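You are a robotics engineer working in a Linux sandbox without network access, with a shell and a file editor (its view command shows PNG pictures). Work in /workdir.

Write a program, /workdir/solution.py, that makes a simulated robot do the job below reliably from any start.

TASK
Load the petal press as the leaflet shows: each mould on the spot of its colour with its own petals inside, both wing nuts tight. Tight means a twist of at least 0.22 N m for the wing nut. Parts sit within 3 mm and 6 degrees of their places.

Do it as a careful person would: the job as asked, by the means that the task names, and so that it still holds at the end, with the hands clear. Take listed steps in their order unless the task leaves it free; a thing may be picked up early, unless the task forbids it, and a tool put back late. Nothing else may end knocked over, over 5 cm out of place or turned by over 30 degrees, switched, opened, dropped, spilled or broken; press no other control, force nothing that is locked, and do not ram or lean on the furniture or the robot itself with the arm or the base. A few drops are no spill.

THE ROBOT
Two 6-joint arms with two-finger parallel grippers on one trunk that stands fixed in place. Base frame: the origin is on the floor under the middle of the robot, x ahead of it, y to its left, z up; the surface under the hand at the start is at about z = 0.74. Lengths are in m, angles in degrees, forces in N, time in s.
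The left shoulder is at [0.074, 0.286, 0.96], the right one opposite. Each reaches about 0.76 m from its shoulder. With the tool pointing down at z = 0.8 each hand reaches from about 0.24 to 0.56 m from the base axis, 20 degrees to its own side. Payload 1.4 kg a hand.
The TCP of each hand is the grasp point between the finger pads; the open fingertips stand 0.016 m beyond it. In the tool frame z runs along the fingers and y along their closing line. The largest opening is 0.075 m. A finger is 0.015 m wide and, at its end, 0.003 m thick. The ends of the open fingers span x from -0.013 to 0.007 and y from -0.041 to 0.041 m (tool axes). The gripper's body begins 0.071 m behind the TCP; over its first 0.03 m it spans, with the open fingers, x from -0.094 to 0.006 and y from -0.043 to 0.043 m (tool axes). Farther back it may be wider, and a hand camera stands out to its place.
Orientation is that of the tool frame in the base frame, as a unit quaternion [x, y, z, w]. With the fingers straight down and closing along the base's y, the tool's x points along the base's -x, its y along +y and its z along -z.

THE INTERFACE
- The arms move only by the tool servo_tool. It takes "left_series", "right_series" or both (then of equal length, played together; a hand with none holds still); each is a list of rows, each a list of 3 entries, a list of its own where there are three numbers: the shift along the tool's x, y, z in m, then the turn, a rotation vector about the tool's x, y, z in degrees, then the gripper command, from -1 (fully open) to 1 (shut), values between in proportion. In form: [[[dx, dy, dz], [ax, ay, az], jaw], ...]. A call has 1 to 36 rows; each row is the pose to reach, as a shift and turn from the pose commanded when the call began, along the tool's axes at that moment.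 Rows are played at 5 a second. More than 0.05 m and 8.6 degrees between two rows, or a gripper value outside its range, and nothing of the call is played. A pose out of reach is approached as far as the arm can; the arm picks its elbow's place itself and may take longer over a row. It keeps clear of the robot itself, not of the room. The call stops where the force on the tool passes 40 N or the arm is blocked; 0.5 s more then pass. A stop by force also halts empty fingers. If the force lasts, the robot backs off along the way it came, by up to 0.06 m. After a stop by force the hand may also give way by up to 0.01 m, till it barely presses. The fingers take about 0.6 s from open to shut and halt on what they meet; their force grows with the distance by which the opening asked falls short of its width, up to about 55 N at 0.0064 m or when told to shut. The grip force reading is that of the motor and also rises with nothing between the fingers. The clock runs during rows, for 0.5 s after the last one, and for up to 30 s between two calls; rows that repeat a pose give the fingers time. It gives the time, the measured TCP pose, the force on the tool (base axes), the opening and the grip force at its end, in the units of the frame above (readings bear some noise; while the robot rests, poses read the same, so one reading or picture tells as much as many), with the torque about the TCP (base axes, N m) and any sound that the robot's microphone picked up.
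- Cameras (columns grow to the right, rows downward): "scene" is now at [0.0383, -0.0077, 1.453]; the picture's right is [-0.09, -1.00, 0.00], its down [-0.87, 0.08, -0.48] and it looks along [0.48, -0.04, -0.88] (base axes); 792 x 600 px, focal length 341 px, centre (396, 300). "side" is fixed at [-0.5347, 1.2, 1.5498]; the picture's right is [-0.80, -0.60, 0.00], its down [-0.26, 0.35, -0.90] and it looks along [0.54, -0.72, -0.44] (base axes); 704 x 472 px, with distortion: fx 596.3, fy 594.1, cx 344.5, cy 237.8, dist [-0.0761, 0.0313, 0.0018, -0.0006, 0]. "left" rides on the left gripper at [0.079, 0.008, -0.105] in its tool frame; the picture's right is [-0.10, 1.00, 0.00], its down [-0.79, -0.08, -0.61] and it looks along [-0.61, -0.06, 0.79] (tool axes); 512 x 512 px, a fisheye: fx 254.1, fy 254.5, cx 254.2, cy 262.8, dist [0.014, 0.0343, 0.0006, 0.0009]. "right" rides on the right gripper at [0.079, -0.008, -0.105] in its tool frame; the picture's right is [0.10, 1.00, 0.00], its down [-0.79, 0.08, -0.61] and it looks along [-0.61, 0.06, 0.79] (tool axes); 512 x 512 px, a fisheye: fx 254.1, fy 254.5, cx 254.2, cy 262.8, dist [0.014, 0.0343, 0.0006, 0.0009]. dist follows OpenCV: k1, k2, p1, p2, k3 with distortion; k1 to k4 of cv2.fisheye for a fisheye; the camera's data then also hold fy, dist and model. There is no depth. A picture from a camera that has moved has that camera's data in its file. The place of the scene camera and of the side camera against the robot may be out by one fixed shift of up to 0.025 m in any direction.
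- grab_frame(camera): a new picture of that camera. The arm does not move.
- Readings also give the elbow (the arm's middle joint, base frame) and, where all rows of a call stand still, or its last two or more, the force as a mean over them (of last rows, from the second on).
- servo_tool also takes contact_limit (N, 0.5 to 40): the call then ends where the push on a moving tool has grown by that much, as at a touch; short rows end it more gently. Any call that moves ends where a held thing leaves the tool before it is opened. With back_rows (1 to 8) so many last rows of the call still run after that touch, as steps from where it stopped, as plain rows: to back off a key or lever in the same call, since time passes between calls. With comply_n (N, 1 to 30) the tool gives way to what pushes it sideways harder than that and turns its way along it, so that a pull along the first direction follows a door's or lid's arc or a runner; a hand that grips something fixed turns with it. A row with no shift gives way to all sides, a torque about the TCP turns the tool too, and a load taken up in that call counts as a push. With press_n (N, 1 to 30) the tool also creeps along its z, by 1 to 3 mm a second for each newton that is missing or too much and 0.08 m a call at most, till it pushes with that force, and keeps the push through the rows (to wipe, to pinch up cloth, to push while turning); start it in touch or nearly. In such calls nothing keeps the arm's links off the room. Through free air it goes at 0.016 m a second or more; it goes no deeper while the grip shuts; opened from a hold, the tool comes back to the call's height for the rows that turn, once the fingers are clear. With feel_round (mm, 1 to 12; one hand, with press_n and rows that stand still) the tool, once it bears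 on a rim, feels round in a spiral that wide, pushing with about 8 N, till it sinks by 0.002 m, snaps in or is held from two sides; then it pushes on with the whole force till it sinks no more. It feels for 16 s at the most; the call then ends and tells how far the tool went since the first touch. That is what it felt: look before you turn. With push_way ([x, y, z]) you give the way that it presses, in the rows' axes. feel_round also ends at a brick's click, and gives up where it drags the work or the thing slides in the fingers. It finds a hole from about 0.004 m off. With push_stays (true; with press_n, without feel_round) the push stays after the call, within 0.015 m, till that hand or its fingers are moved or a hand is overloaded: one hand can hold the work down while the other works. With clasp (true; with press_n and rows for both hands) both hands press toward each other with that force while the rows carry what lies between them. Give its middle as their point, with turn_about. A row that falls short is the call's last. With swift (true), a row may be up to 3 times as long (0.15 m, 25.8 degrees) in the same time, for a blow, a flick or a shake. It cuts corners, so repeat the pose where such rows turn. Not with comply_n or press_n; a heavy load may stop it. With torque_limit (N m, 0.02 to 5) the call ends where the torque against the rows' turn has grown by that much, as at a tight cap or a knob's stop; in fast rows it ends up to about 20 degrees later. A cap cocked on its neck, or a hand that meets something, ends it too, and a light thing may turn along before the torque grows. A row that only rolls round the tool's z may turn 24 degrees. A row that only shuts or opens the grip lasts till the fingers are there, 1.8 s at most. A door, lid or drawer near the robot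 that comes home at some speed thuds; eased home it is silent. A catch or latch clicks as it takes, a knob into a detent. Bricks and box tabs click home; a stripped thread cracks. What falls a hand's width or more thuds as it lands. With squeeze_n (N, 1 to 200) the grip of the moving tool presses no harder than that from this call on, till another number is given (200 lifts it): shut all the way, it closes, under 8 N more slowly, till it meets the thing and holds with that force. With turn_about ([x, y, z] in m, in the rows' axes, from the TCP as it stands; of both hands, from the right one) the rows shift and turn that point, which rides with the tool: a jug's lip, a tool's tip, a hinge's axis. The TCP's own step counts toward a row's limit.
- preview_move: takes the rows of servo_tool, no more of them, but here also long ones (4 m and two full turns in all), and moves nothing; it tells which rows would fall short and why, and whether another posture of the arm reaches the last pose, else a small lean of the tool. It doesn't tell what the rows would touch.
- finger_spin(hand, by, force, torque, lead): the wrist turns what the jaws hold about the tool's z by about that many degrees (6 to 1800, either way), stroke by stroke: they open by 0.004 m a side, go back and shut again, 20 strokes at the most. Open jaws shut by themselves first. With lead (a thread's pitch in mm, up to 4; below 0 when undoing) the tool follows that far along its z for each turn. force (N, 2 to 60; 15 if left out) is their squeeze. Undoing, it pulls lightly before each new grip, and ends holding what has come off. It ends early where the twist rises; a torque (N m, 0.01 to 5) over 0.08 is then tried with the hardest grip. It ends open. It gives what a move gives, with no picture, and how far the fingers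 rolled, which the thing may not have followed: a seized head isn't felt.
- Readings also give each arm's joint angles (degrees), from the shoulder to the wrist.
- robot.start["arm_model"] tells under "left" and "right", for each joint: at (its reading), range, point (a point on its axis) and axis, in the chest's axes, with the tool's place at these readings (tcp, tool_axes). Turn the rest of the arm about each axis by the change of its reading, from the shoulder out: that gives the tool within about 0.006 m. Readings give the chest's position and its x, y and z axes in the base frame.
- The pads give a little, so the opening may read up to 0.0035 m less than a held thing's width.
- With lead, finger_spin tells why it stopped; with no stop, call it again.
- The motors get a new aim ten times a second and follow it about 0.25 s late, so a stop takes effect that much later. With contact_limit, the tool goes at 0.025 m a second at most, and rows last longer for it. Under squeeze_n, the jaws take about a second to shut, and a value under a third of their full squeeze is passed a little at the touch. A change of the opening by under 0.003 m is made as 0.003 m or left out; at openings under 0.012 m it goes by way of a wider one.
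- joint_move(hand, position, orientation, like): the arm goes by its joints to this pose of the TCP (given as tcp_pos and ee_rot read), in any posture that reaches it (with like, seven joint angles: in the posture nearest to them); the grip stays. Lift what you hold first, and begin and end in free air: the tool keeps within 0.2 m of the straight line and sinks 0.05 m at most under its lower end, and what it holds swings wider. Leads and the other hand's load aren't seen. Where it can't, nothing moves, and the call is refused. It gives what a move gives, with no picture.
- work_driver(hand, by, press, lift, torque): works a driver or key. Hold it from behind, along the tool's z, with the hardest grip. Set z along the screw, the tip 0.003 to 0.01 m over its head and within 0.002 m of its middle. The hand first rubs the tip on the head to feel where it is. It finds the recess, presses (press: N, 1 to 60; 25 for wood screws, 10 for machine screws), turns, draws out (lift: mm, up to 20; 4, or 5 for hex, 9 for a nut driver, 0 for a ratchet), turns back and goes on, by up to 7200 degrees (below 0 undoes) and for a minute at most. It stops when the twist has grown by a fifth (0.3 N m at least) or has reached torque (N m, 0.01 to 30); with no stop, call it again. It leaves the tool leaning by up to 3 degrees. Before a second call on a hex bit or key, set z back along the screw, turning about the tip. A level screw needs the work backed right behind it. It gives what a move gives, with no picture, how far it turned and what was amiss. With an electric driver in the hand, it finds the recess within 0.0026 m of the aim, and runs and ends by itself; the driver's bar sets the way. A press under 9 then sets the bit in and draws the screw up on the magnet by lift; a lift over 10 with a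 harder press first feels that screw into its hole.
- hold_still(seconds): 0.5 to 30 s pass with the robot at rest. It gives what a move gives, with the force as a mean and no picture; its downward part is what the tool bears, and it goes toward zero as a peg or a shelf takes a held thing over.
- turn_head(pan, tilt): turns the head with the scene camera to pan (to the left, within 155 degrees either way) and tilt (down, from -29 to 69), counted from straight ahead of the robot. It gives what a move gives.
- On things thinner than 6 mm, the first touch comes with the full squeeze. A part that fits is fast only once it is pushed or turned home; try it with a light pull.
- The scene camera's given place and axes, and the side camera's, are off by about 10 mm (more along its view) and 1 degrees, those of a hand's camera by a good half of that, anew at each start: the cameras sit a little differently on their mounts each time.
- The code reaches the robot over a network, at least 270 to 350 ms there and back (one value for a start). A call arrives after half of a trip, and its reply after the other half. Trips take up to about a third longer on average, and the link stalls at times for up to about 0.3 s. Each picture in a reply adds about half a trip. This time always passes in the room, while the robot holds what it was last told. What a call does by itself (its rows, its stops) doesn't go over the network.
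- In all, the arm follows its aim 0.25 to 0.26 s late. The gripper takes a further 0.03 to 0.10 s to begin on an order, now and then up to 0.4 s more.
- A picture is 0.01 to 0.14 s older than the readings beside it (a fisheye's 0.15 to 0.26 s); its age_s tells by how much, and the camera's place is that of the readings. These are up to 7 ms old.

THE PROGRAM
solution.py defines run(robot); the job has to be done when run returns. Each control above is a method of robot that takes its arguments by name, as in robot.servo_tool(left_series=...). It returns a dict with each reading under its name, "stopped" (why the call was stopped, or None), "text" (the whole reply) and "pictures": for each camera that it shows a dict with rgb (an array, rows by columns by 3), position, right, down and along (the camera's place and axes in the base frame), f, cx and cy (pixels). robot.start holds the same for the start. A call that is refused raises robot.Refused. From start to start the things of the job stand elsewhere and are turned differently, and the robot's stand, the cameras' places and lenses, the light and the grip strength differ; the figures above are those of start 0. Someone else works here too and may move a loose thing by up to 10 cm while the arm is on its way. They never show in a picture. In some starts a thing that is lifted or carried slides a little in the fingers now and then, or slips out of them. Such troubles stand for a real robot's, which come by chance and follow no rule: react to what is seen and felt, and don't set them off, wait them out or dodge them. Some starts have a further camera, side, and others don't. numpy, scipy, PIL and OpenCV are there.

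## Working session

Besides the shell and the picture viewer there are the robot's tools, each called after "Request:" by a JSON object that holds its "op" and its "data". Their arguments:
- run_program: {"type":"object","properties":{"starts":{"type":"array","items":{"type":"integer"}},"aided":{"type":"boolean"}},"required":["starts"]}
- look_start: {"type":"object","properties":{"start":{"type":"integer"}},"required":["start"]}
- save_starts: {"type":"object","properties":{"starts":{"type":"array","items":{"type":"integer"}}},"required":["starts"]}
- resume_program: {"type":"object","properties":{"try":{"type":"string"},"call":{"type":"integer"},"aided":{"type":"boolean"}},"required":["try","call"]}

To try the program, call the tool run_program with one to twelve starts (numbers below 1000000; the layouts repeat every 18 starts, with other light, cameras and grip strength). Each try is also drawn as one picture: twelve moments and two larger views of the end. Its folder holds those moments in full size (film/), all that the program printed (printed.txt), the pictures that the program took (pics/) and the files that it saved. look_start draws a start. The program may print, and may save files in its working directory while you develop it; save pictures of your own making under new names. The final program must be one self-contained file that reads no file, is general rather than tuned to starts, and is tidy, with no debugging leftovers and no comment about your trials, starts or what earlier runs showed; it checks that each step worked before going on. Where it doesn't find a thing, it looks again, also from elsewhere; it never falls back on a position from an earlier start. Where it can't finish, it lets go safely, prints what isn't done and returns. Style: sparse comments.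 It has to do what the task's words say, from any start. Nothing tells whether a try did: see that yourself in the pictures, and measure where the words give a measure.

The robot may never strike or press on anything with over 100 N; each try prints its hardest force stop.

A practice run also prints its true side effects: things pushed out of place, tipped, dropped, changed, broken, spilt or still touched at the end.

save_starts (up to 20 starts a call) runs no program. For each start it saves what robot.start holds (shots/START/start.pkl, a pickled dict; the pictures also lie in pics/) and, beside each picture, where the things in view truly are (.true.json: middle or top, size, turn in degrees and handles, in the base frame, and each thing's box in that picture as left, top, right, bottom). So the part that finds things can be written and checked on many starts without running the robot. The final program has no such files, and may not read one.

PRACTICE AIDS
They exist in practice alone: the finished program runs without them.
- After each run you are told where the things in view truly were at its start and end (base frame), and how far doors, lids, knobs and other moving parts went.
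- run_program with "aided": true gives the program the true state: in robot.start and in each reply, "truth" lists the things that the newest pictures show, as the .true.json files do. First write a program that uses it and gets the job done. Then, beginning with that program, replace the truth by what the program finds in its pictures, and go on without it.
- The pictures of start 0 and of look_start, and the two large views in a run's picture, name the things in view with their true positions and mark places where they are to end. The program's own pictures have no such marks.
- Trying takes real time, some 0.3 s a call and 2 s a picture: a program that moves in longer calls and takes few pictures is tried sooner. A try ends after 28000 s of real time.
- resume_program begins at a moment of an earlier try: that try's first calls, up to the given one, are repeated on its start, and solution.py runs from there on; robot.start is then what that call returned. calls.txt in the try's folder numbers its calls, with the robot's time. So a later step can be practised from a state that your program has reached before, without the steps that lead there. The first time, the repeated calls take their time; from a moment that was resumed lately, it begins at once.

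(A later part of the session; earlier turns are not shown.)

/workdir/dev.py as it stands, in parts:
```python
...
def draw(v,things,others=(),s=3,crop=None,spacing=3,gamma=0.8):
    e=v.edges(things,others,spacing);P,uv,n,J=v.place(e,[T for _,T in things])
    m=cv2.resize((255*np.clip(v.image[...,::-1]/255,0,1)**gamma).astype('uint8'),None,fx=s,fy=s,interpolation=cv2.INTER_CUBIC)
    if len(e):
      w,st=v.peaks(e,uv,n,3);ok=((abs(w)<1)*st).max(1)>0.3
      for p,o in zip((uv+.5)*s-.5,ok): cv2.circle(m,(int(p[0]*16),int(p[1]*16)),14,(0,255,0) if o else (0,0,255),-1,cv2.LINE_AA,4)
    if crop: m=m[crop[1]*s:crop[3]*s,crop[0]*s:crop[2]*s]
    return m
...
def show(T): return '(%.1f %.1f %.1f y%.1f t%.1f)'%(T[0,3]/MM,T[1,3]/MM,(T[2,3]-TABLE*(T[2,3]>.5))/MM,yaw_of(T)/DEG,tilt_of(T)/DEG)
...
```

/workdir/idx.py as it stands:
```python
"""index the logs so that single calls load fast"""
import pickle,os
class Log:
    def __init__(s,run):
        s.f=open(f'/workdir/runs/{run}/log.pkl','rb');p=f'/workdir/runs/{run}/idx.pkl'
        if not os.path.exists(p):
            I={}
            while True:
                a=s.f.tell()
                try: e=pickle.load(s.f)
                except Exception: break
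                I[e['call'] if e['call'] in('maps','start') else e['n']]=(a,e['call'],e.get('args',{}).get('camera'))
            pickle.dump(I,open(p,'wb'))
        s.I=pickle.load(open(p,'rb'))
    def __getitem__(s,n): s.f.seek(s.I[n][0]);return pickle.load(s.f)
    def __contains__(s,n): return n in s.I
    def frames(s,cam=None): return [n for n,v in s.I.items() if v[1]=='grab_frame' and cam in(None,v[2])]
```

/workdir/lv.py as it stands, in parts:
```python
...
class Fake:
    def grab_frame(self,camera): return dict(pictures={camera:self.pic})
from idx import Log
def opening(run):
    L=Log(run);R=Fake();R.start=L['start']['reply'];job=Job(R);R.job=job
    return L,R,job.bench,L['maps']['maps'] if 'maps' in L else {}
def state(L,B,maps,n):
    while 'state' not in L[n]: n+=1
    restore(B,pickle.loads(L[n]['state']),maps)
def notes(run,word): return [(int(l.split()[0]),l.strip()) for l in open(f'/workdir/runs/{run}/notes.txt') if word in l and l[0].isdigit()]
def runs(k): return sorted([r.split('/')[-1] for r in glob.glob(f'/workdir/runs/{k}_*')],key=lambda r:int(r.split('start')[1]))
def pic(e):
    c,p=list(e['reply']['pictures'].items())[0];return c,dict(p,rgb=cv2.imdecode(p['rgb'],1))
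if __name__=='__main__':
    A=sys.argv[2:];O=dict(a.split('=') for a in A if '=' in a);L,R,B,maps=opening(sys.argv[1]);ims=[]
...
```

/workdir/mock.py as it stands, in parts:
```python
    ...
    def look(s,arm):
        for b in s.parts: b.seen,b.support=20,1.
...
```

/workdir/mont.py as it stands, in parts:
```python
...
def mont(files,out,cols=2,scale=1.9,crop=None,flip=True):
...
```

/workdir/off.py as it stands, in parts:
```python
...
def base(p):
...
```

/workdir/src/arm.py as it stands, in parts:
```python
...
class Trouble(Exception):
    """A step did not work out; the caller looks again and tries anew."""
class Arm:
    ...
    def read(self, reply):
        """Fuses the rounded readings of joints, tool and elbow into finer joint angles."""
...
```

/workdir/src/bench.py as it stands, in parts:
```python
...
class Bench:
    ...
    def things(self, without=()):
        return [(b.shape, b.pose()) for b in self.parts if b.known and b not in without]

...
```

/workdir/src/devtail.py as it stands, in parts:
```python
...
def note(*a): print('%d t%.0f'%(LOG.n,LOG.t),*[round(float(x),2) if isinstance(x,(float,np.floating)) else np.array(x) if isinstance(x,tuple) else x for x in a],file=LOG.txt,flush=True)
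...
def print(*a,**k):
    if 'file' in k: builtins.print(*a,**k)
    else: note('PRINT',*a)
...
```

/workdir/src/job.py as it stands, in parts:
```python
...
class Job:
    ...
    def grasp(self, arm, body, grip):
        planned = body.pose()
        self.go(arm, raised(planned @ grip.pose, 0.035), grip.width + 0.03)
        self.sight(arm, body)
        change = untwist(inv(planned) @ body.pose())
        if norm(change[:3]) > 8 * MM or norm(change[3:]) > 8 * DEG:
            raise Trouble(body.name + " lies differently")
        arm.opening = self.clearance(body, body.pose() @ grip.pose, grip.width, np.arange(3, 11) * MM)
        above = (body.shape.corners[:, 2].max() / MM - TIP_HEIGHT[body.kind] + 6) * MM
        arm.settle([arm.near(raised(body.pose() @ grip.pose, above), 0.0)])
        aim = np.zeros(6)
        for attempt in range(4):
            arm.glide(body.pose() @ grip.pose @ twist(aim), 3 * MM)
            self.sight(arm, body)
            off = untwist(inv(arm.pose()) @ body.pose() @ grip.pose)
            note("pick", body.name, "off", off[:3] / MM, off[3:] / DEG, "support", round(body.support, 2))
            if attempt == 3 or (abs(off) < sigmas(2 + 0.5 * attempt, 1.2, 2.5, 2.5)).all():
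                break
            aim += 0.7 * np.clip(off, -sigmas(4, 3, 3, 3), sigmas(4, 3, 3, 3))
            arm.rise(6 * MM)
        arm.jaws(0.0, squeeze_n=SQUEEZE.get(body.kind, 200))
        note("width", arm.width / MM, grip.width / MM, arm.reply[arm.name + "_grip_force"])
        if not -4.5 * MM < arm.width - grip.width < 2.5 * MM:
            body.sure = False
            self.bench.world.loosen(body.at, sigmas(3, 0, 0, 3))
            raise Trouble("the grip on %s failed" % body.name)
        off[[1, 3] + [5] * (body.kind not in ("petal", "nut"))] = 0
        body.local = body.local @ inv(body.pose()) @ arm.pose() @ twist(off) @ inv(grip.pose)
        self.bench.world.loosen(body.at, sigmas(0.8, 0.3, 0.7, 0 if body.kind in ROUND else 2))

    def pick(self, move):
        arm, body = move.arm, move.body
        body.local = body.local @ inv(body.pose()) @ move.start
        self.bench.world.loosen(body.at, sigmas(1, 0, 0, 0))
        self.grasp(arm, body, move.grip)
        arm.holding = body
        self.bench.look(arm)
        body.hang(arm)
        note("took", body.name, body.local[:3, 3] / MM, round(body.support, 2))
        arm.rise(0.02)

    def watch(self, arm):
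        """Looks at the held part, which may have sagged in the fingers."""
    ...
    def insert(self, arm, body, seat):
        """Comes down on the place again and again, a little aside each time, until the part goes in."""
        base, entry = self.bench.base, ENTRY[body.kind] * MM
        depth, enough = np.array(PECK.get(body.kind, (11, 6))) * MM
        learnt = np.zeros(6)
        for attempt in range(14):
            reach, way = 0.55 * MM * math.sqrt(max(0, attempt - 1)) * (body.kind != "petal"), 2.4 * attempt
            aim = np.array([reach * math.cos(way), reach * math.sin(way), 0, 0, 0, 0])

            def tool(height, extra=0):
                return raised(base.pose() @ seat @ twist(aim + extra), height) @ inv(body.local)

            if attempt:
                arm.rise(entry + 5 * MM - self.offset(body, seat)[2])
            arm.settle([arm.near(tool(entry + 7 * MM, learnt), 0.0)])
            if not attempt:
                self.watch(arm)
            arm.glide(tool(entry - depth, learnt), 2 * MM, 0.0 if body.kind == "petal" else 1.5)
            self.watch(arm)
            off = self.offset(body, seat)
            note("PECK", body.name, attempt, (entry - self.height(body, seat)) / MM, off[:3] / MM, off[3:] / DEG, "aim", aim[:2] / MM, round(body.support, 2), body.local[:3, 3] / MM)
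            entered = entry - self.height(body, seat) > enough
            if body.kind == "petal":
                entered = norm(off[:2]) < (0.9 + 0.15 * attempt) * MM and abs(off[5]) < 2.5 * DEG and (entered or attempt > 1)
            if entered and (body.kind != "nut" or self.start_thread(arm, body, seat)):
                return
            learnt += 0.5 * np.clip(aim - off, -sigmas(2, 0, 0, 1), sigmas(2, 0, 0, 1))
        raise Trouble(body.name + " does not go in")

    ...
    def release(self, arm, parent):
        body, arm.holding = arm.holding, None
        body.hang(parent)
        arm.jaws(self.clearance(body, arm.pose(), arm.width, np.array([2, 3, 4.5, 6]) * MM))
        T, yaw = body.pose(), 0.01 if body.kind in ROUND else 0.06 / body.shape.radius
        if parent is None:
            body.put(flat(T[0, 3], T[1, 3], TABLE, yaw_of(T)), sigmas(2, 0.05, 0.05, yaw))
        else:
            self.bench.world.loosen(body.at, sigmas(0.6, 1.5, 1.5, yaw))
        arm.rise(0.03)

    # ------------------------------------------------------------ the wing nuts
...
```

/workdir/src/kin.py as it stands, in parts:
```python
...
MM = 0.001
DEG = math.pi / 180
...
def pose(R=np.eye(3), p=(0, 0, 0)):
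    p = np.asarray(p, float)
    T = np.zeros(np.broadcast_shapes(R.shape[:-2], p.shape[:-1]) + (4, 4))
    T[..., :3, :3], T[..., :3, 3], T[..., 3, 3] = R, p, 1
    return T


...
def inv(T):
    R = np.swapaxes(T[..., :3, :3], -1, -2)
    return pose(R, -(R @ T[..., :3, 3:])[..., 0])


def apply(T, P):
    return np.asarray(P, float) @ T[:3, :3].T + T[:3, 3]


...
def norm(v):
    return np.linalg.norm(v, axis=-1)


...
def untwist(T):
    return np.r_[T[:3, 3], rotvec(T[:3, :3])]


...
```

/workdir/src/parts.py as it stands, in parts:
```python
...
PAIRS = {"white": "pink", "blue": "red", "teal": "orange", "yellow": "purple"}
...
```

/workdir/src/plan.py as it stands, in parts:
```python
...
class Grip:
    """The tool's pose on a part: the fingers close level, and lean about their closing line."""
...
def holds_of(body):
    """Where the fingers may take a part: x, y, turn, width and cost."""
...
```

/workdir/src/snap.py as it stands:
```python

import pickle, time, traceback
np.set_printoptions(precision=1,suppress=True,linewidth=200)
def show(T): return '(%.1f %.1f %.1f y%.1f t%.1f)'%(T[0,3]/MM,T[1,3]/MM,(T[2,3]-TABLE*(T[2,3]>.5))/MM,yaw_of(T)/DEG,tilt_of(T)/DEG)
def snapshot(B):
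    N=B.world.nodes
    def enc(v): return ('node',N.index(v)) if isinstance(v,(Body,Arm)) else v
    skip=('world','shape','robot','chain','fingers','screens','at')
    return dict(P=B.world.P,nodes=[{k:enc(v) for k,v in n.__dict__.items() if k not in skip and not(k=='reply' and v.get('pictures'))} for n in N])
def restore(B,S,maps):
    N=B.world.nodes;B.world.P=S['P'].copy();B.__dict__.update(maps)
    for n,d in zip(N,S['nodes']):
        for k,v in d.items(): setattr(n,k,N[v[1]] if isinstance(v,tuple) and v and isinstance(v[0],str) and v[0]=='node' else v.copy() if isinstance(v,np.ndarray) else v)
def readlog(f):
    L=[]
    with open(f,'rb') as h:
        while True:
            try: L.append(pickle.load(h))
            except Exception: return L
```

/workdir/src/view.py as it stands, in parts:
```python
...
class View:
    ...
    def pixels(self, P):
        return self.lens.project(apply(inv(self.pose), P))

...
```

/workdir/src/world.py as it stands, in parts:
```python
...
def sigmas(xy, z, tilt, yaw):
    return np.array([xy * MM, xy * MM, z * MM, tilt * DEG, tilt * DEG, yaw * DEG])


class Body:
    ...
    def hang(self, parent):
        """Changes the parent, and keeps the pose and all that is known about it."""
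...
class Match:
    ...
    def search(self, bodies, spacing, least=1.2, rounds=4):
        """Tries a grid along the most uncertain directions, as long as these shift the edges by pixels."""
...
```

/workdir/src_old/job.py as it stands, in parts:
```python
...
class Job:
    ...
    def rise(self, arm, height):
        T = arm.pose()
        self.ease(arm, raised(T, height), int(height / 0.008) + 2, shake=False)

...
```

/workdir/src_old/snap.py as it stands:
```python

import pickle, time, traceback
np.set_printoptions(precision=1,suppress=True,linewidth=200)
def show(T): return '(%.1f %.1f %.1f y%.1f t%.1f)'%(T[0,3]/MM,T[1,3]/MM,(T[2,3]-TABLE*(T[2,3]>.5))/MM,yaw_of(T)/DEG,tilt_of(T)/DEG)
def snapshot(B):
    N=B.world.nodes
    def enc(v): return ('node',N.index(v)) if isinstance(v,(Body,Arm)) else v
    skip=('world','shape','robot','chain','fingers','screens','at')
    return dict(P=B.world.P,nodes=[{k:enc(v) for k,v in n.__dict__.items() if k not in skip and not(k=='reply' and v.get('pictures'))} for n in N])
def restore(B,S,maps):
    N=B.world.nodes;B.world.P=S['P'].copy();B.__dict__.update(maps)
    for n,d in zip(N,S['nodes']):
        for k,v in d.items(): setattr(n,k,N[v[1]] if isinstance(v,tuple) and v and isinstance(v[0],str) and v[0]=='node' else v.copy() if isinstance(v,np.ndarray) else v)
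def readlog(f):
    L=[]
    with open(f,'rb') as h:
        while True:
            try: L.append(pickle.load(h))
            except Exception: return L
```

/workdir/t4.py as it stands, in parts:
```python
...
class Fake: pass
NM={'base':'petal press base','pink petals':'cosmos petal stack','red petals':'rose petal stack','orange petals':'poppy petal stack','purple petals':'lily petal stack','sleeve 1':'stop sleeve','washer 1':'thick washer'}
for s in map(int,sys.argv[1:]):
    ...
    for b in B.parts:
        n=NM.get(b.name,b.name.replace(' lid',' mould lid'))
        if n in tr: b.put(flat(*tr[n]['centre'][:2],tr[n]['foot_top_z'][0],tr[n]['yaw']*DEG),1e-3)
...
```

```bash
cd /workdir && cat > rp.py <<'E'
"""replay the estimator over logged pick-and-place segments: rp.py 009 [kinds] ; v=run:n prints and draws one"""
from lv import *
import re,lv,dev
from multiprocessing import Pool
TN={'pink petals':'cosmos petal stack','red petals':'rose petal stack','orange petals':'poppy petal stack','purple petals':'lily petal stack','sleeve 1':'stop sleeve','sleeve 2':'stop sleeve','washer 1':'thick washer','washer 2':'thick washer'}
TN.update({c+' lid':c+' mould lid' for c in PAIRS})
def segments(r):
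    out=[];cur=None;seen={}
    for n,l in notes(r,''):
        k=l.split()[2]
        if k=='PLAN':
            g=re.search(r'PLAN (.*) (left|right) (\S+) (\S+) \S+ (\w+)',l);cur=dict(run=r,n=n,name=g[1],arm=g[2],lean=float(g[3]),w=float(g[4]),final=g[5]=='True')
        elif cur and k in('width','took','down'): cur[k]=n
        if cur and (k=='down' or 'does not go in' in l):
            cur['down']=n
            if cur['final'] and cur['name'] not in seen: seen[cur['name']]=1;out.append(cur)
            cur=None
    return out
def replay(g,verbose=False):
    dev.note=(lambda *a:None)
    L,R,B,maps=opening(g['run']);J=R.job;a=B.arms[g['arm']=='right'];b=[b for b in B.parts if b.name==g['name']][0]
    state(L,B,maps,g['took']+1);want=inv(b.local)
    grip=min((Grip(b,*h,g['lean']*DEG) for h in holds_of(b)),key=lambda q:norm(untwist(inv(want)@q.pose)*(1,1,1,.03,.03,.03)))
    state(L,B,maps,g['n']+1);rows=[];ims=[];n=g['n']
    while True:
        n+=1;e=L[n]
        if e['call']!='grab_frame':
            for arm in B.arms:
                if arm.name+'_series' in e['args'] or e['args'].get('hand')==arm.name: arm.read(e['reply'])
            if n==g['width']: J.gripped(a,b,grip,off)
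            if n==g['down']+1: J.dropped(b,B.base)
        else:
            R.pic=pic(e)[1]
            if n<g['width']: B.look(a);off=untwist(inv(a.pose())@b.pose()@grip.pose);ph='free'
            elif n==g['took']: J.taken(a,b);ph='took'
            elif n<=g['down']: J.watch(a);ph='held'
            else: B.look(a);ph='left'
            tr={t['name']:t for t in e['reply']['truth']};t=tr.get(TN.get(b.name,b.name));ref=None
            if b.kind in('petal','lid'): ref=B.lowers[(B.petals if b.kind=='petal' else B.lids).index(b)]
            if ref is not None and ref.parent is not B.base: return []
            ref=ref or B.base;err=np.full(3,np.nan)
            if t and ph in('held','left') and ref.name in tr: err=(apply(b.pose(),b.shape.middle)-apply(ref.pose(),ref.shape.middle)-t['centre']+tr[ref.name]['centre'])/MM
            if norm(err)>25: err*=np.nan
            rows.append((g['run'],g['n'],n,b.kind+(b.paint if b.kind=='petal' else ''),ph,b.support,err,B.base.support))
            if verbose:
                print(n,ph,round(b.support,2),b.seen,err,show(b.pose()),t and (t['centre'],t['tilt']),b.local[:3,3]/MM if a.holding else '')
                v=View(R.pic);v.pose=a.camera.pose();u=v.pixels(apply(b.pose(),b.shape.middle)).astype(int).clip(75,435)
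                m=np.ascontiguousarray(draw(v,B.things(),[(sh,nd.pose()) for sh,nd in a.screens],3,(u[0]-70,u[1]-70,u[0]+70,u[1]+70)));cv2.putText(m,str(n),(5,18),0,.6,(0,255,255),2);ims.append(m)
            if ph=='left': break
        if n==g['down']: a.holding=None;b.hang(B.base)
        if n>g['took']+20 and n<g['down']-6: break
    if verbose: mont(ims[:7]+ims[7:][-1:],'a.png',4,1,flip=False)
    return rows
if __name__=='__main__':
    S=[g for r in runs(sys.argv[1]) for g in segments(r)];K=sys.argv[2:]
    if K and K[0].startswith('v='):
        s,n=K[0][2:].split(':');replay([g for g in S if g['run'].endswith('start'+s) and g['n']==int(n)][0],True);sys.exit()
    S=[g for g in S if not K or any(k in g['name'] for k in K)]
    t0=time.time();A=sum(Pool(2).map(replay,S,1),[]);pickle.dump(A,open('rp.pkl','wb'))
    for k in sorted({a[3] for a in A}):
        o='%-12s'%k
        for ph in('free','took','held','left'):
            s=np.array([a[5] for a in A if a[3]==k and a[4]==ph]);o+=' %s %.2f/%.2f'%(ph,s.mean(),np.percentile(s,10))
            if ph in('held','left'):
                E=np.array([a[6] for a in A if a[3]==k and a[4]==ph and not np.isnan(a[6][0])]).reshape(-1,3)
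                if len(E): o+=' n%d m%s rms%s'%(len(E),np.round(E.mean(0),1),np.round(np.sqrt((E**2).mean(0)),1))
        print(re.sub(r'  +',' ',o))
    bad={}
    for a in A:
        if abs(a[6]).max()>2.5 or (a[5]<.42 and a[4]!='free'): bad.setdefault('%s:%d%s'%(a[0][9:],a[1],a[3]),[]).append(a[4][0])
    print(len(bad),'of',len(S),' '.join(k+'('+''.join(v)+')' for k,v in bad.items()),round(time.time()-t0),'s')
E
python - <<'E'
import re
s=open('/workdir/src/job.py').read()
s=s.replace('''            raise Trouble("the grip on %s failed" % body.name)
        off[''','''            raise Trouble("the grip on %s failed" % body.name)
        self.gripped(arm, body, grip, off)

    def gripped(self, arm, body, grip, off):
        off[''')
s=s.replace('''        arm.holding = body
        self.bench.look(arm)
        body.hang(arm)
        note("took", body.name, body.local[:3, 3] / MM, round(body.support, 2))
        arm.rise(0.02)
''','''        self.taken(arm, body)
        note("took", body.name, body.local[:3, 3] / MM, round(body.support, 2))
        arm.rise(0.02)

    def taken(self, arm, body):
        arm.holding = body
        self.bench.look(arm)
        body.hang(arm)
''')
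s=s.replace('''np.array([2, 3, 4.5, 6]) * MM))
        T, yaw''','''np.array([2, 3, 4.5, 6]) * MM))
        self.dropped(body, parent)
        arm.rise(0.03)

    def dropped(self, body, parent):
        T, yaw''').replace('''sigmas(0.6, 1.5, 1.5, yaw))
        arm.rise(0.03)
''','''sigmas(0.6, 1.5, 1.5, yaw))
''')
open('/workdir/src/job.py','w').write(s)
E
cp -r src src_009; python rp.py 009
```

```text
bar free 0.98/0.95 took 0.95/0.88 held 0.91/0.83 left 0.94/0.91
lid free 0.96/0.89 took 0.94/0.87 held 0.81/0.71 n94 m[-0. 0.3 -0.7] rms[0.6 0.7 1. ] left 0.92/0.85 n21 m[-0.4 0.2 -0.5] rms[0.8 0.7 0.8]
lower free 0.94/0.86 took 0.85/0.64 held 0.79/0.56 left 0.95/0.91
nut free 0.75/0.68 took 0.71/0.52 held 0.76/0.67 left 0.84/0.75
petalorange free 0.78/0.71 took 0.66/0.66 held 0.98/0.95 n4 m[ 0.1 0.9 -0.4] rms[0.3 0.9 0.5] left 1.00/1.00 n1 m[-0.3 1.3 1. ] rms[0.3 1.3 1. ]
petalpink free 0.69/0.58 took 0.54/0.29 held 0.65/0.44 n39 m[-0.9 0.2 -0.4] rms[1.5 0.7 1.4] left 0.74/0.63 n6 m[-0.3 0.1 0.7] rms[0.9 0.7 1.8]
petalpurple free 0.94/0.90 took 0.88/0.71 held 0.93/0.85 n29 m[ 0.1 0. -1.9] rms[0.7 0.5 2. ] left 0.99/0.96 n6 m[-0.6 -0.2 0.4] rms[0.7 0.6 0.5]
petalred free 0.92/0.82 took 0.85/0.62 held 0.93/0.80 n48 m[ 1.1 0. -2. ] rms[1.2 0.4 2.1] left 0.89/0.75 n9 m[-0. -0.2 -0. ] rms[0.7 0.5 3. ]
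sleeve free 0.87/0.78 took 0.77/0.65 held 0.84/0.72 left 0.56/0.41
washer free 0.76/0.66 took 0.68/0.58 held 0.71/0.58 left 0.76/0.66
17 of 160 3:231petalred(hhhh) 3:714nut(t) 5:184petalred(thhhl) 5:859nut(t) 8:135petalred(h) 9:169petalpink(h) 9:492sleeve(l) 10:386petalpurple(hhhh) 12:17lower(h) 14:145petalred(l) 14:175petalpink(hhl) 15:127petalpink(th) 16:117lower(t) 17:154petalred(hl) 17:246petalpink(hhhhh) 17:738sleeve(tl) 17:1031washer(tl) 177 s
```

```bash
cd /workdir && python rp.py 009 v=3:231 | sed 's/  */ /g'; python rp.py 009 v=5:184 | sed 's/  */ /g';  python rp.py 009 v=10:386 | sed 's/  */ /g'
```

```text
233 free 0.97 49 [nan nan nan] (332.4 -529.4 16.0 y-75.0 t0.0) ([0.333, -0.522, 0.759], 0) 
236 free 0.88 54 [nan nan nan] (332.6 -529.5 16.0 y-75.0 t0.0) ([0.333, -0.522, 0.759], 0) 
239 free 0.82 54 [nan nan nan] (332.7 -529.4 16.0 y-75.0 t0.0) ([0.333, -0.522, 0.759], 0) 
241 took 0.94 41 [nan nan nan] (332.6 -528.1 16.1 y-75.1 t0.2) ([0.333, -0.521, 0.76], 2) [ 6.4 0.3 18.6]
244 held 0.98 41 [ 1.8 -0.1 -2.5] (403.5 -136.1 41.3 y-90.4 t0.8) ([0.399, -0.129, 0.787], 0) [ 6.4 0.3 18.7]
246 held 1.0 41 [ 2. 0.1 -3. ] (403.7 -134.9 36.9 y-90.5 t0.6) ([0.399, -0.128, 0.783], 1) [ 6.4 0.3 18.9]
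248 held 0.8 24 [ 1.6 0. -3. ] (405.2 -134.0 29.9 y-90.7 t0.4) ([0.401, -0.127, 0.776], 1) [ 6.4 0.3 18.8]
252 held 0.85 24 [ 1.4 0. -3.1] (405.0 -132.0 29.8 y-90.5 t0.2) ([0.401, -0.125, 0.776], 1) [ 6.4 0.3 18.9]
255 left 1.0 28 [ 0.7 0.1 -0.9] (404.3 -131.8 27.1 y-90.0 t0.4) ([0.401, -0.125, 0.771], 0) 
187 free 0.97 47 [nan nan nan] (527.2 -499.4 16.0 y-94.5 t0.0) ([0.537, -0.498, 0.759], 0) 
190 free 0.81 59 [nan nan nan] (527.1 -499.7 16.0 y-94.6 t0.0) ([0.537, -0.498, 0.759], 0) 
193 free 0.89 59 [nan nan nan] (527.3 -499.8 16.0 y-94.8 t0.0) ([0.537, -0.498, 0.759], 0) 
195 took 0.07 43 [nan nan nan] (524.3 -500.4 13.0 y-94.9 t0.5) ([0.538, -0.498, 0.762], 1) [ 5.7 -0.6 16.5]
198 held 0.58 40 [ 2. -0.6 -2.9] (514.4 -87.4 49.8 y-88.5 t0.4) ([0.523, -0.087, 0.796], 2) [ 3. -0.4 13.6]
200 held 0.58 42 [ 1.3 -0.8 -2.3] (511.8 -86.7 35.5 y-87.9 t0.8) ([0.521, -0.086, 0.781], 1) [ 3.1 -0.4 13. ]
202 held 0.8 43 [ 1.6 -0.7 -2.3] (514.1 -84.5 35.6 y-88.3 t0.9) ([0.523, -0.084, 0.781], 1) [ 3.2 -0.3 12.7]
206 held 0.9 42 [ 1.2 -0.5 -2.4] (513.4 -87.3 35.6 y-89.4 t0.3) ([0.522, -0.087, 0.781], 1) [ 3.1 -0.3 12.7]
210 held 0.93 42 [ 0.7 0. -2.6] (512.7 -84.8 35.5 y-89.7 t0.6) ([0.522, -0.085, 0.781], 1) [ 3.2 -0.2 12.7]
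214 held 0.89 42 [ 1.4 -0.2 -2.3] (513.1 -88.1 35.8 y-90.1 t0.1) ([0.522, -0.088, 0.781], 0) [ 3.2 -0.2 12.6]
218 held 0.91 42 [ 1. -0.2 -2.6] (512.5 -87.0 35.7 y-89.6 t0.1) ([0.522, -0.087, 0.781], 0) [ 3.1 -0.2 12.6]
221 left 0.34 50 [ 0. -1.2 7.4] (512.5 -87.0 35.7 y-89.6 t0.2) ([0.523, -0.086, 0.771], 0) 
388 free 0.96 38 [nan nan nan] (483.6 -458.8 16.0 y-92.5 t0.0) ([0.491, -0.462, 0.759], 0) 
391 free 0.9 50 [nan nan nan] (483.8 -458.7 16.0 y-92.6 t0.0) ([0.491, -0.462, 0.759], 0) 
394 free 0.91 51 [nan nan nan] (483.8 -458.7 16.0 y-92.7 t0.0) ([0.491, -0.462, 0.759], 0) 
397 free 0.91 50 [nan nan nan] (483.8 -458.7 16.0 y-92.7 t0.0) ([0.491, -0.462, 0.759], 0) 
400 free 0.89 51 [nan nan nan] (483.8 -458.7 16.0 y-92.8 t0.0) ([0.491, -0.462, 0.759], 0) 
402 took 0.96 34 [nan nan nan] (484.1 -459.0 15.6 y-92.8 t0.4) ([0.491, -0.462, 0.76], 0) [-3.6 0.5 17.6]
405 held 0.88 34 [ 0.2 0.6 -2.7] (467.4 -232.6 40.1 y-86.3 t1.1) ([0.476, -0.236, 0.786], 1) [-3.6 0.5 18.1]
407 held 0.95 34 [ 0. 0.5 -3.4] (469.2 -231.7 37.4 y-86.4 t0.9) ([0.478, -0.235, 0.784], 0) [-3.6 0.5 18.3]
409 held 1.0 22 [ 1.6 0.3 -3.1] (466.8 -232.0 29.8 y-86.7 t0.3) ([0.475, -0.235, 0.776], 0) [-3.7 0.5 17.9]
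413 held 0.97 21 [ 1.3 0.3 -3.1] (470.5 -232.0 29.7 y-86.7 t0.1) ([0.479, -0.235, 0.776], 1) [-3.7 0.5 18. ]
416 left 0.96 26 [-0.1 0.3 0.7] (470.1 -232.0 28.6 y-87.1 t0.3) ([0.48, -0.235, 0.771], 0) 
```

View /workdir/a.png

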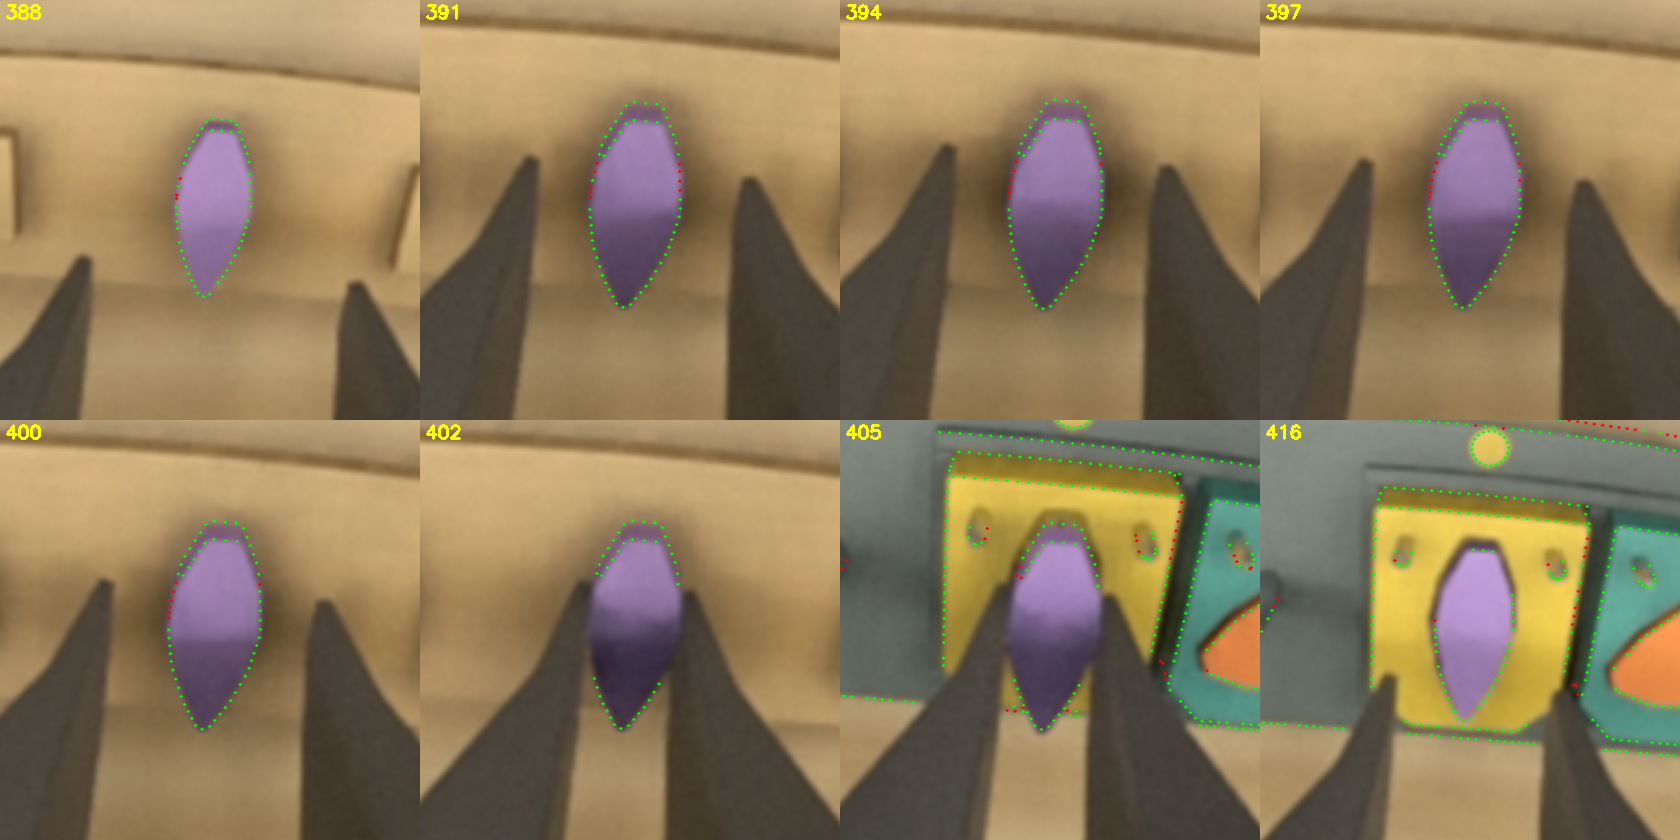

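```bash
cd /workdir && cat > an31.py <<'E'
from rp import *
for r in runs('009'):
    L,R,B,maps=opening(r)
    for g in segments(r):
        n=g['width'];h=g['arm'];nm=TN.get(g['name'],g['name'])
        if 'petal' not in nm and 'lower' not in nm: continue
        t=[{t['name']:t for t in L[k]['reply']['truth']}.get(nm) for k in(n-1,n+1)]
        p=[np.array(L[k]['reply'][h+'_tcp_pos']) for k in(n-2,n)]
        if t[0] and t[1] and ('petal' in nm or abs(p[1]-p[0]).max()>.001 or t[1]['centre'][2]>t[0]['centre'][2]):
            print(r[9:],n,nm[:11],g['lean'],g['w'],'arm',np.round((p[1]-p[0])/MM,1),'part',np.round((np.array(t[1]['centre'])-t[0]['centre'])/MM),t[1]['tilt'],'F',L[n]['reply'][h+'_grip_force'],np.round(np.array(L[n]['args'][h+'_series'][0][0])/MM,1))
E
python an31.py | sed 's/  */ /g'; python -c "
from lv import *
L,R,B,maps=opening('009_start5');print(L[193]['reply']['text']);print(L[194]['reply']['text'][-700:])"
```

```text
0 26 white lower 0.0 54.0 arm [-0.1 -0.5 0.5] part [-1. 0. 1.] 0 F 33.5 [-4.4 1. -8.8]
0 51 blue lower 16.0 54.0 arm [-0.1 -0.7 0.7] part [1. 0. 1.] 0 F 33.1 [-3. -4.8 -7.2]
0 79 yellow lowe 8.0 54.0 arm [0.4 0.6 2.5] part [0. 0. 1.] 0 F 33.0 [-5.5 -0.9 -9.8]
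0 104 teal lower 23.0 54.0 arm [ 0.2 -0.2 0.5] part [0. 0. 1.] 0 F 35.9 [-1.8 -3.2 -5.9]
0 127 lily petal 0.0 17.0 arm [-0.2 -0.1 0.4] part [0. 1. 1.] 1 F 7.0 [-3.6 -1.1 -7.9]
0 161 rose petal 0.0 31.0 arm [ 0. -0.4 0.1] part [ 0. -1. 1.] 1 F 6.1 [-1. -1.2 -4. ]
3 37 blue lower 16.0 44.0 arm [0.4 0.7 1.3] part [1. 1. 2.] 0 F 33.4 [ -4. 2.5 -10.5]
3 61 yellow lowe 16.0 54.0 arm [0.4 0.5 1.3] part [1. 0. 1.] 0 F 32.7 [-4.7 -0.1 -8.2]
3 107 teal lower 0.0 54.0 arm [0. 0. 0.3] part [0. 1. 1.] 0 F 32.9 [-3.3 2.5 -7.7]
3 177 cosmos peta 8.0 24.0 arm [ 0.5 -0.6 0.1] part [0. 0. 1.] 1 F 6.9 [-4.4 -3.9 -5.7]
3 214 lily petal 0.0 43.0 arm [0.4 1.2 0.3] part [0. 0. 1.] 1 F 6.8 [-1.8 5.5 -8.3]
3 240 rose petal 8.0 31.0 arm [0.2 0.5 0.2] part [0. 1. 1.] 2 F 4.7 [-4.9 -0.8 -7.4]
5 26 white lower 23.0 44.0 arm [-0.5 0.3 0.6] part [-1. 0. 1.] 0 F 35.7 [-6.8 -2.5 -9.6]
5 69 teal lower 30.0 44.0 arm [1.3 0.6 1.9] part [0. 0. 1.] 0 F 38.8 [-4.7 -2.5 -4.5]
5 133 yellow lowe 23.0 54.0 arm [0.5 0.1 2.4] part [1. 0. 1.] 0 F 34.8 [-6.7 0.3 -6.5]
5 173 blue lower 42.0 54.0 arm [-0.8 -0.6 0.1] part [-1. 1. 1.] 0 F 34.8 [-5.1 -2.9 -4.1]
5 194 rose petal 8.0 31.0 arm [-2.4 0.1 -3.3] part [1. 0. 3.] 1 F 7.1 [ 0.8 -0.6 -1.4]
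5 234 cosmos peta -10.0 42.0 arm [ 1.9 -1. 2.9] part [2. 0. 1.] 2 F 3.7 [ 0.9 2.2 -9.5]
6 26 white lower 30.0 44.0 arm [-0.5 0.5 0.4] part [0. 1. 1.] 0 F 35.9 [-6.9 0.4 -8.8]
6 72 blue lower 0.0 54.0 arm [0.8 0.8 3.8] part [1. 1. 1.] 0 F 33.8 [ 0.4 -4.9 -11.6]
6 128 yellow lowe 0.0 54.0 arm [0.9 1.2 3.6] part [-1. -2. 1.] 0 F 33.5 [ 0.5 -1. -6.8]
6 183 teal lower 0.0 54.0 arm [ 0.8 0.8 -0.2] part [ 0. -1. 1.] 0 F 35.1 [ -1.1 -4.3 -11.4]
6 210 cosmos peta 8.0 24.0 arm [-0.4 -0.4 1.3] part [0. 0. 1.] 1 F 5.9 [ -7.9 0.5 -10.2]
6 245 lily petal 0.0 17.0 arm [ 0.8 -0.3 1.6] part [0. 1. 1.] 2 F 6.7 [-3.1 -1. -6.2]
8 23 blue lower 8.0 44.0 arm [0.2 0. 0.4] part [1. 0. 1.] 0 F 36.2 [ 0.2 3. -5.2]
8 116 poppy petal 0.0 27.0 arm [ 0.3 -1.4 0.4] part [1. 0. 1.] 0 F 7.7 [ 0.1 -3.9 -5.4]
8 144 rose petal 8.0 31.0 arm [ 1. -0.5 0.7] part [ 0. -1. 1.] 2 F 4.6 [-7. -1.7 -7.8]
8 186 lily petal 0.0 43.0 arm [ 0.2 -1. 0.7] part [0. 0. 1.] 0 F 6.1 [ 1.1 -5.4 -7. ]
8 267 cosmos peta 8.0 42.0 arm [ 0.1 -0.1 0.4] part [0. 0. 1.] 1 F 9.4 [-1.1 -4. -6. ]
9 23 white lower 0.0 54.0 arm [-0.2 -0.2 0.2] part [0. 0. 1.] 0 F 34.6 [-0.5 -4.3 -5.7]
9 41 teal lower 0.0 54.0 arm [-0.4 0.4 0.3] part [0. 0. 1.] 0 F 35.5 [-1.9 2.5 -7.1]
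9 80 blue lower 0.0 54.0 arm [0.4 0.3 0.2] part [-1. 0. 1.] 0 F 35.1 [-0.3 -2.7 -4.2]
9 120 yellow lowe 8.0 54.0 arm [-0.6 0. 0.5] part [ 0. -1. 1.] 0 F 34.7 [-4.4 -1.4 -5.8]
9 150 rose petal 8.0 31.0 arm [ 0.3 -0.4 0. ] part [-1. 1. 1.] 2 F 7.1 [-2.5 -1. -5.8]
9 175 cosmos peta 16.0 24.0 arm [-0.5 0.4 0.1] part [-1. 1. 1.] 4 F 6.6 [-4.7 0.4 -4.9]
10 68 blue lower 16.0 54.0 arm [0.5 0.6 1.2] part [-2. 1. 1.] 0 F 39.2 [-4.5 -0.4 -9. ]
10 236 teal lower 0.0 54.0 arm [2.3 3.4 4.8] part [2. 3. 1.] 0 F 34.9 [ -0.5 -3.9 -10.4]
10 287 yellow lowe 0.0 54.0 arm [ 0.4 0.1 -0.3] part [0. 1. 1.] 0 F 36.6 [ 0.4 -4.1 -10.9]
10 308 poppy petal 8.0 27.0 arm [ 0.4 -0.2 0.8] part [2. 0. 1.] 1 F 7.9 [-2. 4.6 -9.5]
10 335 cosmos peta 0.0 24.0 arm [0.3 0. 0.7] part [0. 1. 1.] 2 F 8.7 [ -3. -0.2 -10.8]
10 363 rose petal 0.0 31.0 arm [ 1.4 -0.2 0.7] part [0. 1. 1.] 1 F 7.3 [-2.7 -0.6 -9.7]
10 401 lily petal 0.0 17.0 arm [-0.4 -0.5 -0.4] part [0. 0. 1.] 0 F 6.4 [-1.9 -2.2 -7.2]
12 23 blue lower 8.0 54.0 arm [ 0.3 -0.2 0.2] part [1. 1. 1.] 0 F 34.0 [-4.4 1.1 -3.9]
12 65 yellow lowe 0.0 54.0 arm [0.1 1.4 1. ] part [0. 1. 1.] 0 F 38.7 [-4.4 -1.4 -8.6]
12 106 white lower 16.0 54.0 arm [0.6 0.5 1.3] part [-1. 2. 0.] 0 F 38.3 [-4.4 2.5 -8.2]
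12 128 rose petal 0.0 31.0 arm [-0.5 -0.3 0.5] part [0. 0. 1.] 0 F 7.0 [-3.5 -0.5 -8.6]
14 26 teal lower 23.0 44.0 arm [-0.1 0.1 0.5] part [0. 0. 1.] 0 F 32.1 [-8.7 1.3 -9.8]
14 55 white lower 8.0 54.0 arm [-0.1 0.7 0.4] part [1. 2. 1.] 0 F 32.6 [-4.8 4.7 -6.4]
14 89 blue lower 16.0 54.0 arm [-0.3 -0.2 0.5] part [ 0. -1. 1.] 0 F 36.2 [-0.3 -2.6 -6.8]
14 132 yellow lowe 0.0 54.0 arm [-0.8 -1. 0.2] part [-2. -2. 1.] 0 F 32.9 [ -0.6 -3.3 -11.7]
14 154 rose petal 23.0 31.0 arm [ 0.1 -0.3 0.5] part [0. 0. 1.] 0 F 5.3 [-7. -0.7 -6.8]
14 181 cosmos peta 30.0 24.0 arm [ 0.7 -0.3 1. ] part [1. 0. 1.] 2 F 4.8 [-8.1 0.4 -5.4]
14 214 lily petal 8.0 43.0 arm [-1.1 -0.4 0.2] part [-2. 0. 1.] 3 F 7.0 [-1.7 -3.8 -9.9]
15 23 white lower 16.0 54.0 arm [-0.5 -1. 0.2] part [-2. 1. 1.] 0 F 32.3 [-2.2 1.1 -7.2]
15 49 blue lower 0.0 54.0 arm [0.1 0. 0.3] part [ 0. -1. 1.] 0 F 35.4 [-2.8 2.4 -4.5]
15 140 cosmos peta 0.0 24.0 arm [ 1.6 -0.7 2.3] part [-2. 0. 1.] 3 F 4.5 [-4.2 1.8 -9.9]
15 178 lily petal 0.0 43.0 arm [-0.4 -0.9 0.3] part [ 1. -1. 1.] 1 F 5.9 [ 2. -0.5 1.5]
15 216 poppy petal 16.0 27.0 arm [ 1.2 -0.3 1.7] part [ 2. -1. 1.] 0 F 9.9 [-2.5 -4.8 -7.3]
16 23 blue lower -10.0 54.0 arm [-0.6 0. 0.3] part [0. 0. 1.] 0 F 35.8 [ 0.4 -3.5 -7.4]
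16 89 white lower 0.0 54.0 arm [0.2 0.3 0.5] part [0. 0. 1.] 0 F 37.0 [-3.2 -2.1 -7.8]
16 131 yellow lowe 23.0 54.0 arm [-2.2 -0.4 -4.8] part [-1. 0. 1.] 0 F 34.0 [8.3 3.1 6. ]
16 231 teal lower 23.0 54.0 arm [-1.7 -0.5 -0.6] part [-1. 0. 1.] 0 F 38.8 [ -7.8 4. -10.9]
17 27 blue lower 0.0 54.0 arm [ 0.3 -0.2 0.5] part [-1. 1. 1.] 0 F 36.4 [-2.5 -1.9 -9.6]
17 44 yellow lowe 16.0 54.0 arm [0.1 0.6 3. ] part [0. 1. 0.] 0 F 37.7 [-4. 1. -6.8]
17 84 white lower 0.0 54.0 arm [1.2 0.3 1.8] part [0. 1. 1.] 0 F 35.4 [ -4.2 3.6 -10. ]
17 167 rose petal 8.0 31.0 arm [ 1.3 -1. 1.5] part [ 0. -2. 2.] 0 F 6.3 [-2.3 -3. -3.8]
17 190 poppy petal 0.0 27.0 arm [-0.3 -0.6 -0.3] part [0. 0. 1.] 0 F 6.9 [ 0.2 -3.4 5.6]
17 225 lily petal 8.0 17.0 arm [ 1.4 -0.5 1.4] part [1. 0. 1.] 0 F 5.0 [-7.3 -4.7 -8.9]
17 255 cosmos peta 16.0 24.0 arm [ 0.5 -1. 1.5] part [-1. -1. 1.] 3 F 4.9 [-7.9 -4.4 -6.9]
taken
ft_moment: [0.08, 0.0, 0.0]
left_width: 0.0651
left_grip_force: 0.0
left_joint angles: [-74.8, -4.9, 0.0, 109.9, 74.6, 90.2, 0.2]
left_elbow: [0.0589, 0.2981, 1.223]
right_tcp_pos: [0.5408, -0.5059, 0.7718]
right_ee_rot: [0.013, 0.996, -0.006, 0.091]
right_wrist_force: [2.3, -0.5, -0.3]
right_mean force: [3.55, -1.53, -0.44]
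right_moment: [0.01, 0.02, -0.03]
right_width: 0.0304
right_grip_force: 7.1
right_joint angles: [-22.5, 71.9, 0.0, 37.7, 60.5, 86.7, -20.8]
right_elbow: [0.31, -0.4042, 1.0421]
right joints allow a turn about the tool's z of: [140.0, -100.0]
chest position: [-0.0, -0.0001, 0.9598]
chest axes: [[1.0, 0.0, 0.0], [0.0, 1.0, 0.0], [0.0, 0.0, 1.0]]
head pan, tilt: [0.1, 57.9]
```

```bash
cd /workdir && awk '$1>=117 && $1<=131' runs/009_start16/notes.txt | grep -v track | sed 's/  */ /g' | cut -c1-260;  awk '$1>=184 && $1<=194' runs/009_start5/notes.txt | grep -v track | sed 's/  */ /g' | cut -c1-260; cat runs/009_*/notes.txt | grep TEXT | sed -E 's/^[0-9]+ t[0-9]+ TEXT //; s/[0-9.]+/#/g' | tr ',' '\n' | grep -v "stops so far\|hardest\|up to" | sed -E "s/^[a-z_]+ \[//; s/\]$//; s/^ //" | sort | uniq -c | sort -rn | head -24 | cut -c1-230
```

```text
117 t274 RESULT yellow lower mould False False [-1.2 0.2 -0. ] [ 0. -0. 0.6] support 0.88
117 t274 PLAN yellow lower mould right 23 54.0 3.0 True (421.2 120.1 0.0 y-119.4 t0.0) (463.5 -160.5 15.6 y-98.7 t0.1)
120 t290 rest [ 0.2 -0.3 1.2 -0.8 0.1 -0. ] [-2.5 -0.9 -3.4]
122 t294 rest [ 0.1 -0. 0.8 -0.4 -0. -0. ] [-2.7 -0.8 -3.5]
124 t297 pick yellow lower mould off [ 0.3 -2.5 1.8] [-0. 0.2 0.1] support 0.95
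127 t302 pick yellow lower mould off [-3. -2.2 -3.2] [ 0.1 -0.4 -0.1] support 0.87
130 t306 pick yellow lower mould off [-1.1 -0.2 0.7] [ 0. -0.4 -0.3] support 0.96
131 t310 width 53.4 54.0 34.0
184 t452 RESULT blue lower mould True True [0.2 0.4 0.5] [ 0.2 -0.1 0.1] support 0.89
184 t452 PLAN red petals right 8 31.0 2.3 True (525.8 -498.5 16.0 y-97.6 t0.0) (512.8 -86.3 27.4 y-89.5 t0.1)
186 t467 rest [ 0. -0.4 0.2 -0.1 -0. 0.1] [1. 0. 2.9]
188 t471 rest [-0.1 0.3 -0.2 -0. -0.1 -0.1] [-0.1 -0.7 -1.8]
190 t474 pick red petals off [-2.9 0.2 -5.1] [ 0.2 -0.4 0. ] support 0.81
193 t478 pick red petals off [-0.4 0.8 -1.2] [-0. 0.2 0.2] support 0.89
194 t482 width 30.4 31.0 7.1
   5564 trunk or arm so far: # N'
    122 'the left forearm leant on something
     82 'the right forearm leant on something
     33 'stopped in row # (left hand): the arm was blocked (forearm on something outside); the commanded pose is now the measured one'
     27 'stopped in row # (left hand): the arm was blocked; the commanded pose is now the measured one'
     10 'stopped in row # (left hand): the force on the tool passed its limit at # N (the readings are from after the stop); the commanded pose is now the measured one'
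      4 approached as far as the arm can: row # (row #: the arm would meet the robot's body; short by # m and # degrees)"
      4 'stopped in row # (right hand): the arm was blocked (forearm on something outside); the commanded pose is now the measured one'
      3 "right hand out of reach
      2 'stopped in row # (right hand): the held thing left the tool; the commanded pose is now the measured one'
      1 'stopped in row # (left hand): the held thing left the tool; the commanded pose is now the measured one'
      1 'heard: thud'
      1 "stopped in row # (right hand): the arm was blocked (arm near the robot's body); the commanded pose is now the measured one"
      1 "left hand out of reach
```

```bash
cd /workdir && cat > an32.py <<'E'
from lv import *
for s,ns,h in((16,range(122,134),'right'),(5,range(188,197),'right'),(10,range(230,238),'right')):
    L,R,B,maps=opening('009_start%d'%s);a=B.arms[h=='right']
    for n in ns:
        e=L[n]
        if e['call']=='grab_frame': continue
        state(L,B,maps,n+1)
        print(s,n,len(e['args'].get(h+'_series',[])),'goal-q',np.round((a.goal-a.q)/DEG,2),'bias',np.round(a.bias[:4]/DEG,2),'z',round(a.pose()[2,3]/MM,1),e['reply'][h+'_wrist_force'])
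E
python an32.py | sed 's/  */ /g'
```

```text
16 122 12 goal-q [-0.3 0. -1.1 0.6 0.1 0. ] bias [ 0.2 -0. 0.5 -0.3] z 786.0 [0.8, 0.7, 0.5]
16 123 11 goal-q [-0.3 1.4 -1. 0.3 0.1 -0.1] bias [ 0.2 -0. 0.5 -0.3] z 765.0 [0.9, -0.6, 2.1]
16 125 5 goal-q [-0.2 -1. -1.3 1.2 0.1 0.1] bias [ 0.2 -0. 0.5 -0.3] z 767.4 [1.9, 1.8, -2.2]
16 126 5 goal-q [-0.4 1. -1. 0.2 -0.1 -0.2] bias [ 0.2 -0. 0.5 -0.3] z 760.1 [-6.8, -6.5, 1.3]
16 128 5 goal-q [-0.3 -1.1 -1.1 1.3 0. 0. ] bias [ 0.2 -0. 0.5 -0.3] z 761.7 [2.9, 3.7, -1.5]
16 129 5 goal-q [-0.4 -0.4 -1.4 0.7 -0.1 -0.4] bias [ 0.2 -0. 0.5 -0.3] z 765.3 [-4.4, -3.0, -1.8]
16 131 5 goal-q [-0.3 -0.2 -1.1 0.9 -0.1 -0.1] bias [ 0.2 -0. 0.5 -0.3] z 759.6 [0.5, -0.6, -0.5]
16 133 7 goal-q [-0.2 -1.5 -1.5 1. 0.1 0. ] bias [ 0.2 -0. 0.5 -0.3] z 769.4 [-0.9, -0.8, -3.6]
5 188 12 goal-q [ 0.1 -0.3 -0.2 0.1 0.1 0.1] bias [ 0. 0.1 0.3 -0.1] z 783.9 [14.7, -5.9, -1.4]
5 189 7 goal-q [ 0.1 0.4 -0.7 0. 0. 0.1] bias [ 0. 0.1 0.3 -0.1] z 769.1 [8.5, -2.9, 0.7]
5 191 5 goal-q [-0. -0.4 -0.8 1. -0. 0. ] bias [ 0. 0.1 0.3 -0.1] z 778.6 [6.2, -2.1, -1.0]
5 192 4 goal-q [ 0.1 0.6 -1.4 0.5 0. 0.2] bias [ 0. 0.1 0.3 -0.1] z 773.1 [-7.2, 2.8, -0.5]
5 194 5 goal-q [ 0.1 -0.1 -0.9 0.2 -0.1 0. ] bias [ 0. 0.1 0.3 -0.1] z 770.5 [2.3, -0.5, -0.3]
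5 196 7 goal-q [-0. -0.5 -0.5 0.6 -0. 0.1] bias [ 0. 0.1 0.3 -0.1] z 793.9 [-3.3, 0.9, -2.1]
10 230 12 goal-q [ 0. 0.1 0.6 -0.5 0.1 0.1] bias [ 0. 0.2 0.1 -0.1] z 795.0 [3.1, 4.3, 1.1]
10 231 14 goal-q [-0.1 0.7 0.6 -0.7 0.1 0. ] bias [ 0. 0.2 0.1 -0.1] z 765.0 [-0.3, -0.9, 2.5]
10 233 5 goal-q [ 0. -1.2 -0.3 0.5 0.1 0.1] bias [ 0. 0.2 0.1 -0.1] z 771.3 [0.3, 1.0, -2.0]
10 234 7 goal-q [-0.1 0.7 0.7 -0.8 0. 0.2] bias [ 0. 0.2 0.1 -0.1] z 763.1 [-1.1, -2.4, 0.7]
10 236 5 goal-q [ 0. -0.1 0.9 -0.3 0. 0.1] bias [ 0. 0.2 0.1 -0.1] z 767.7 [1.1, -0.1, 0.8]
```

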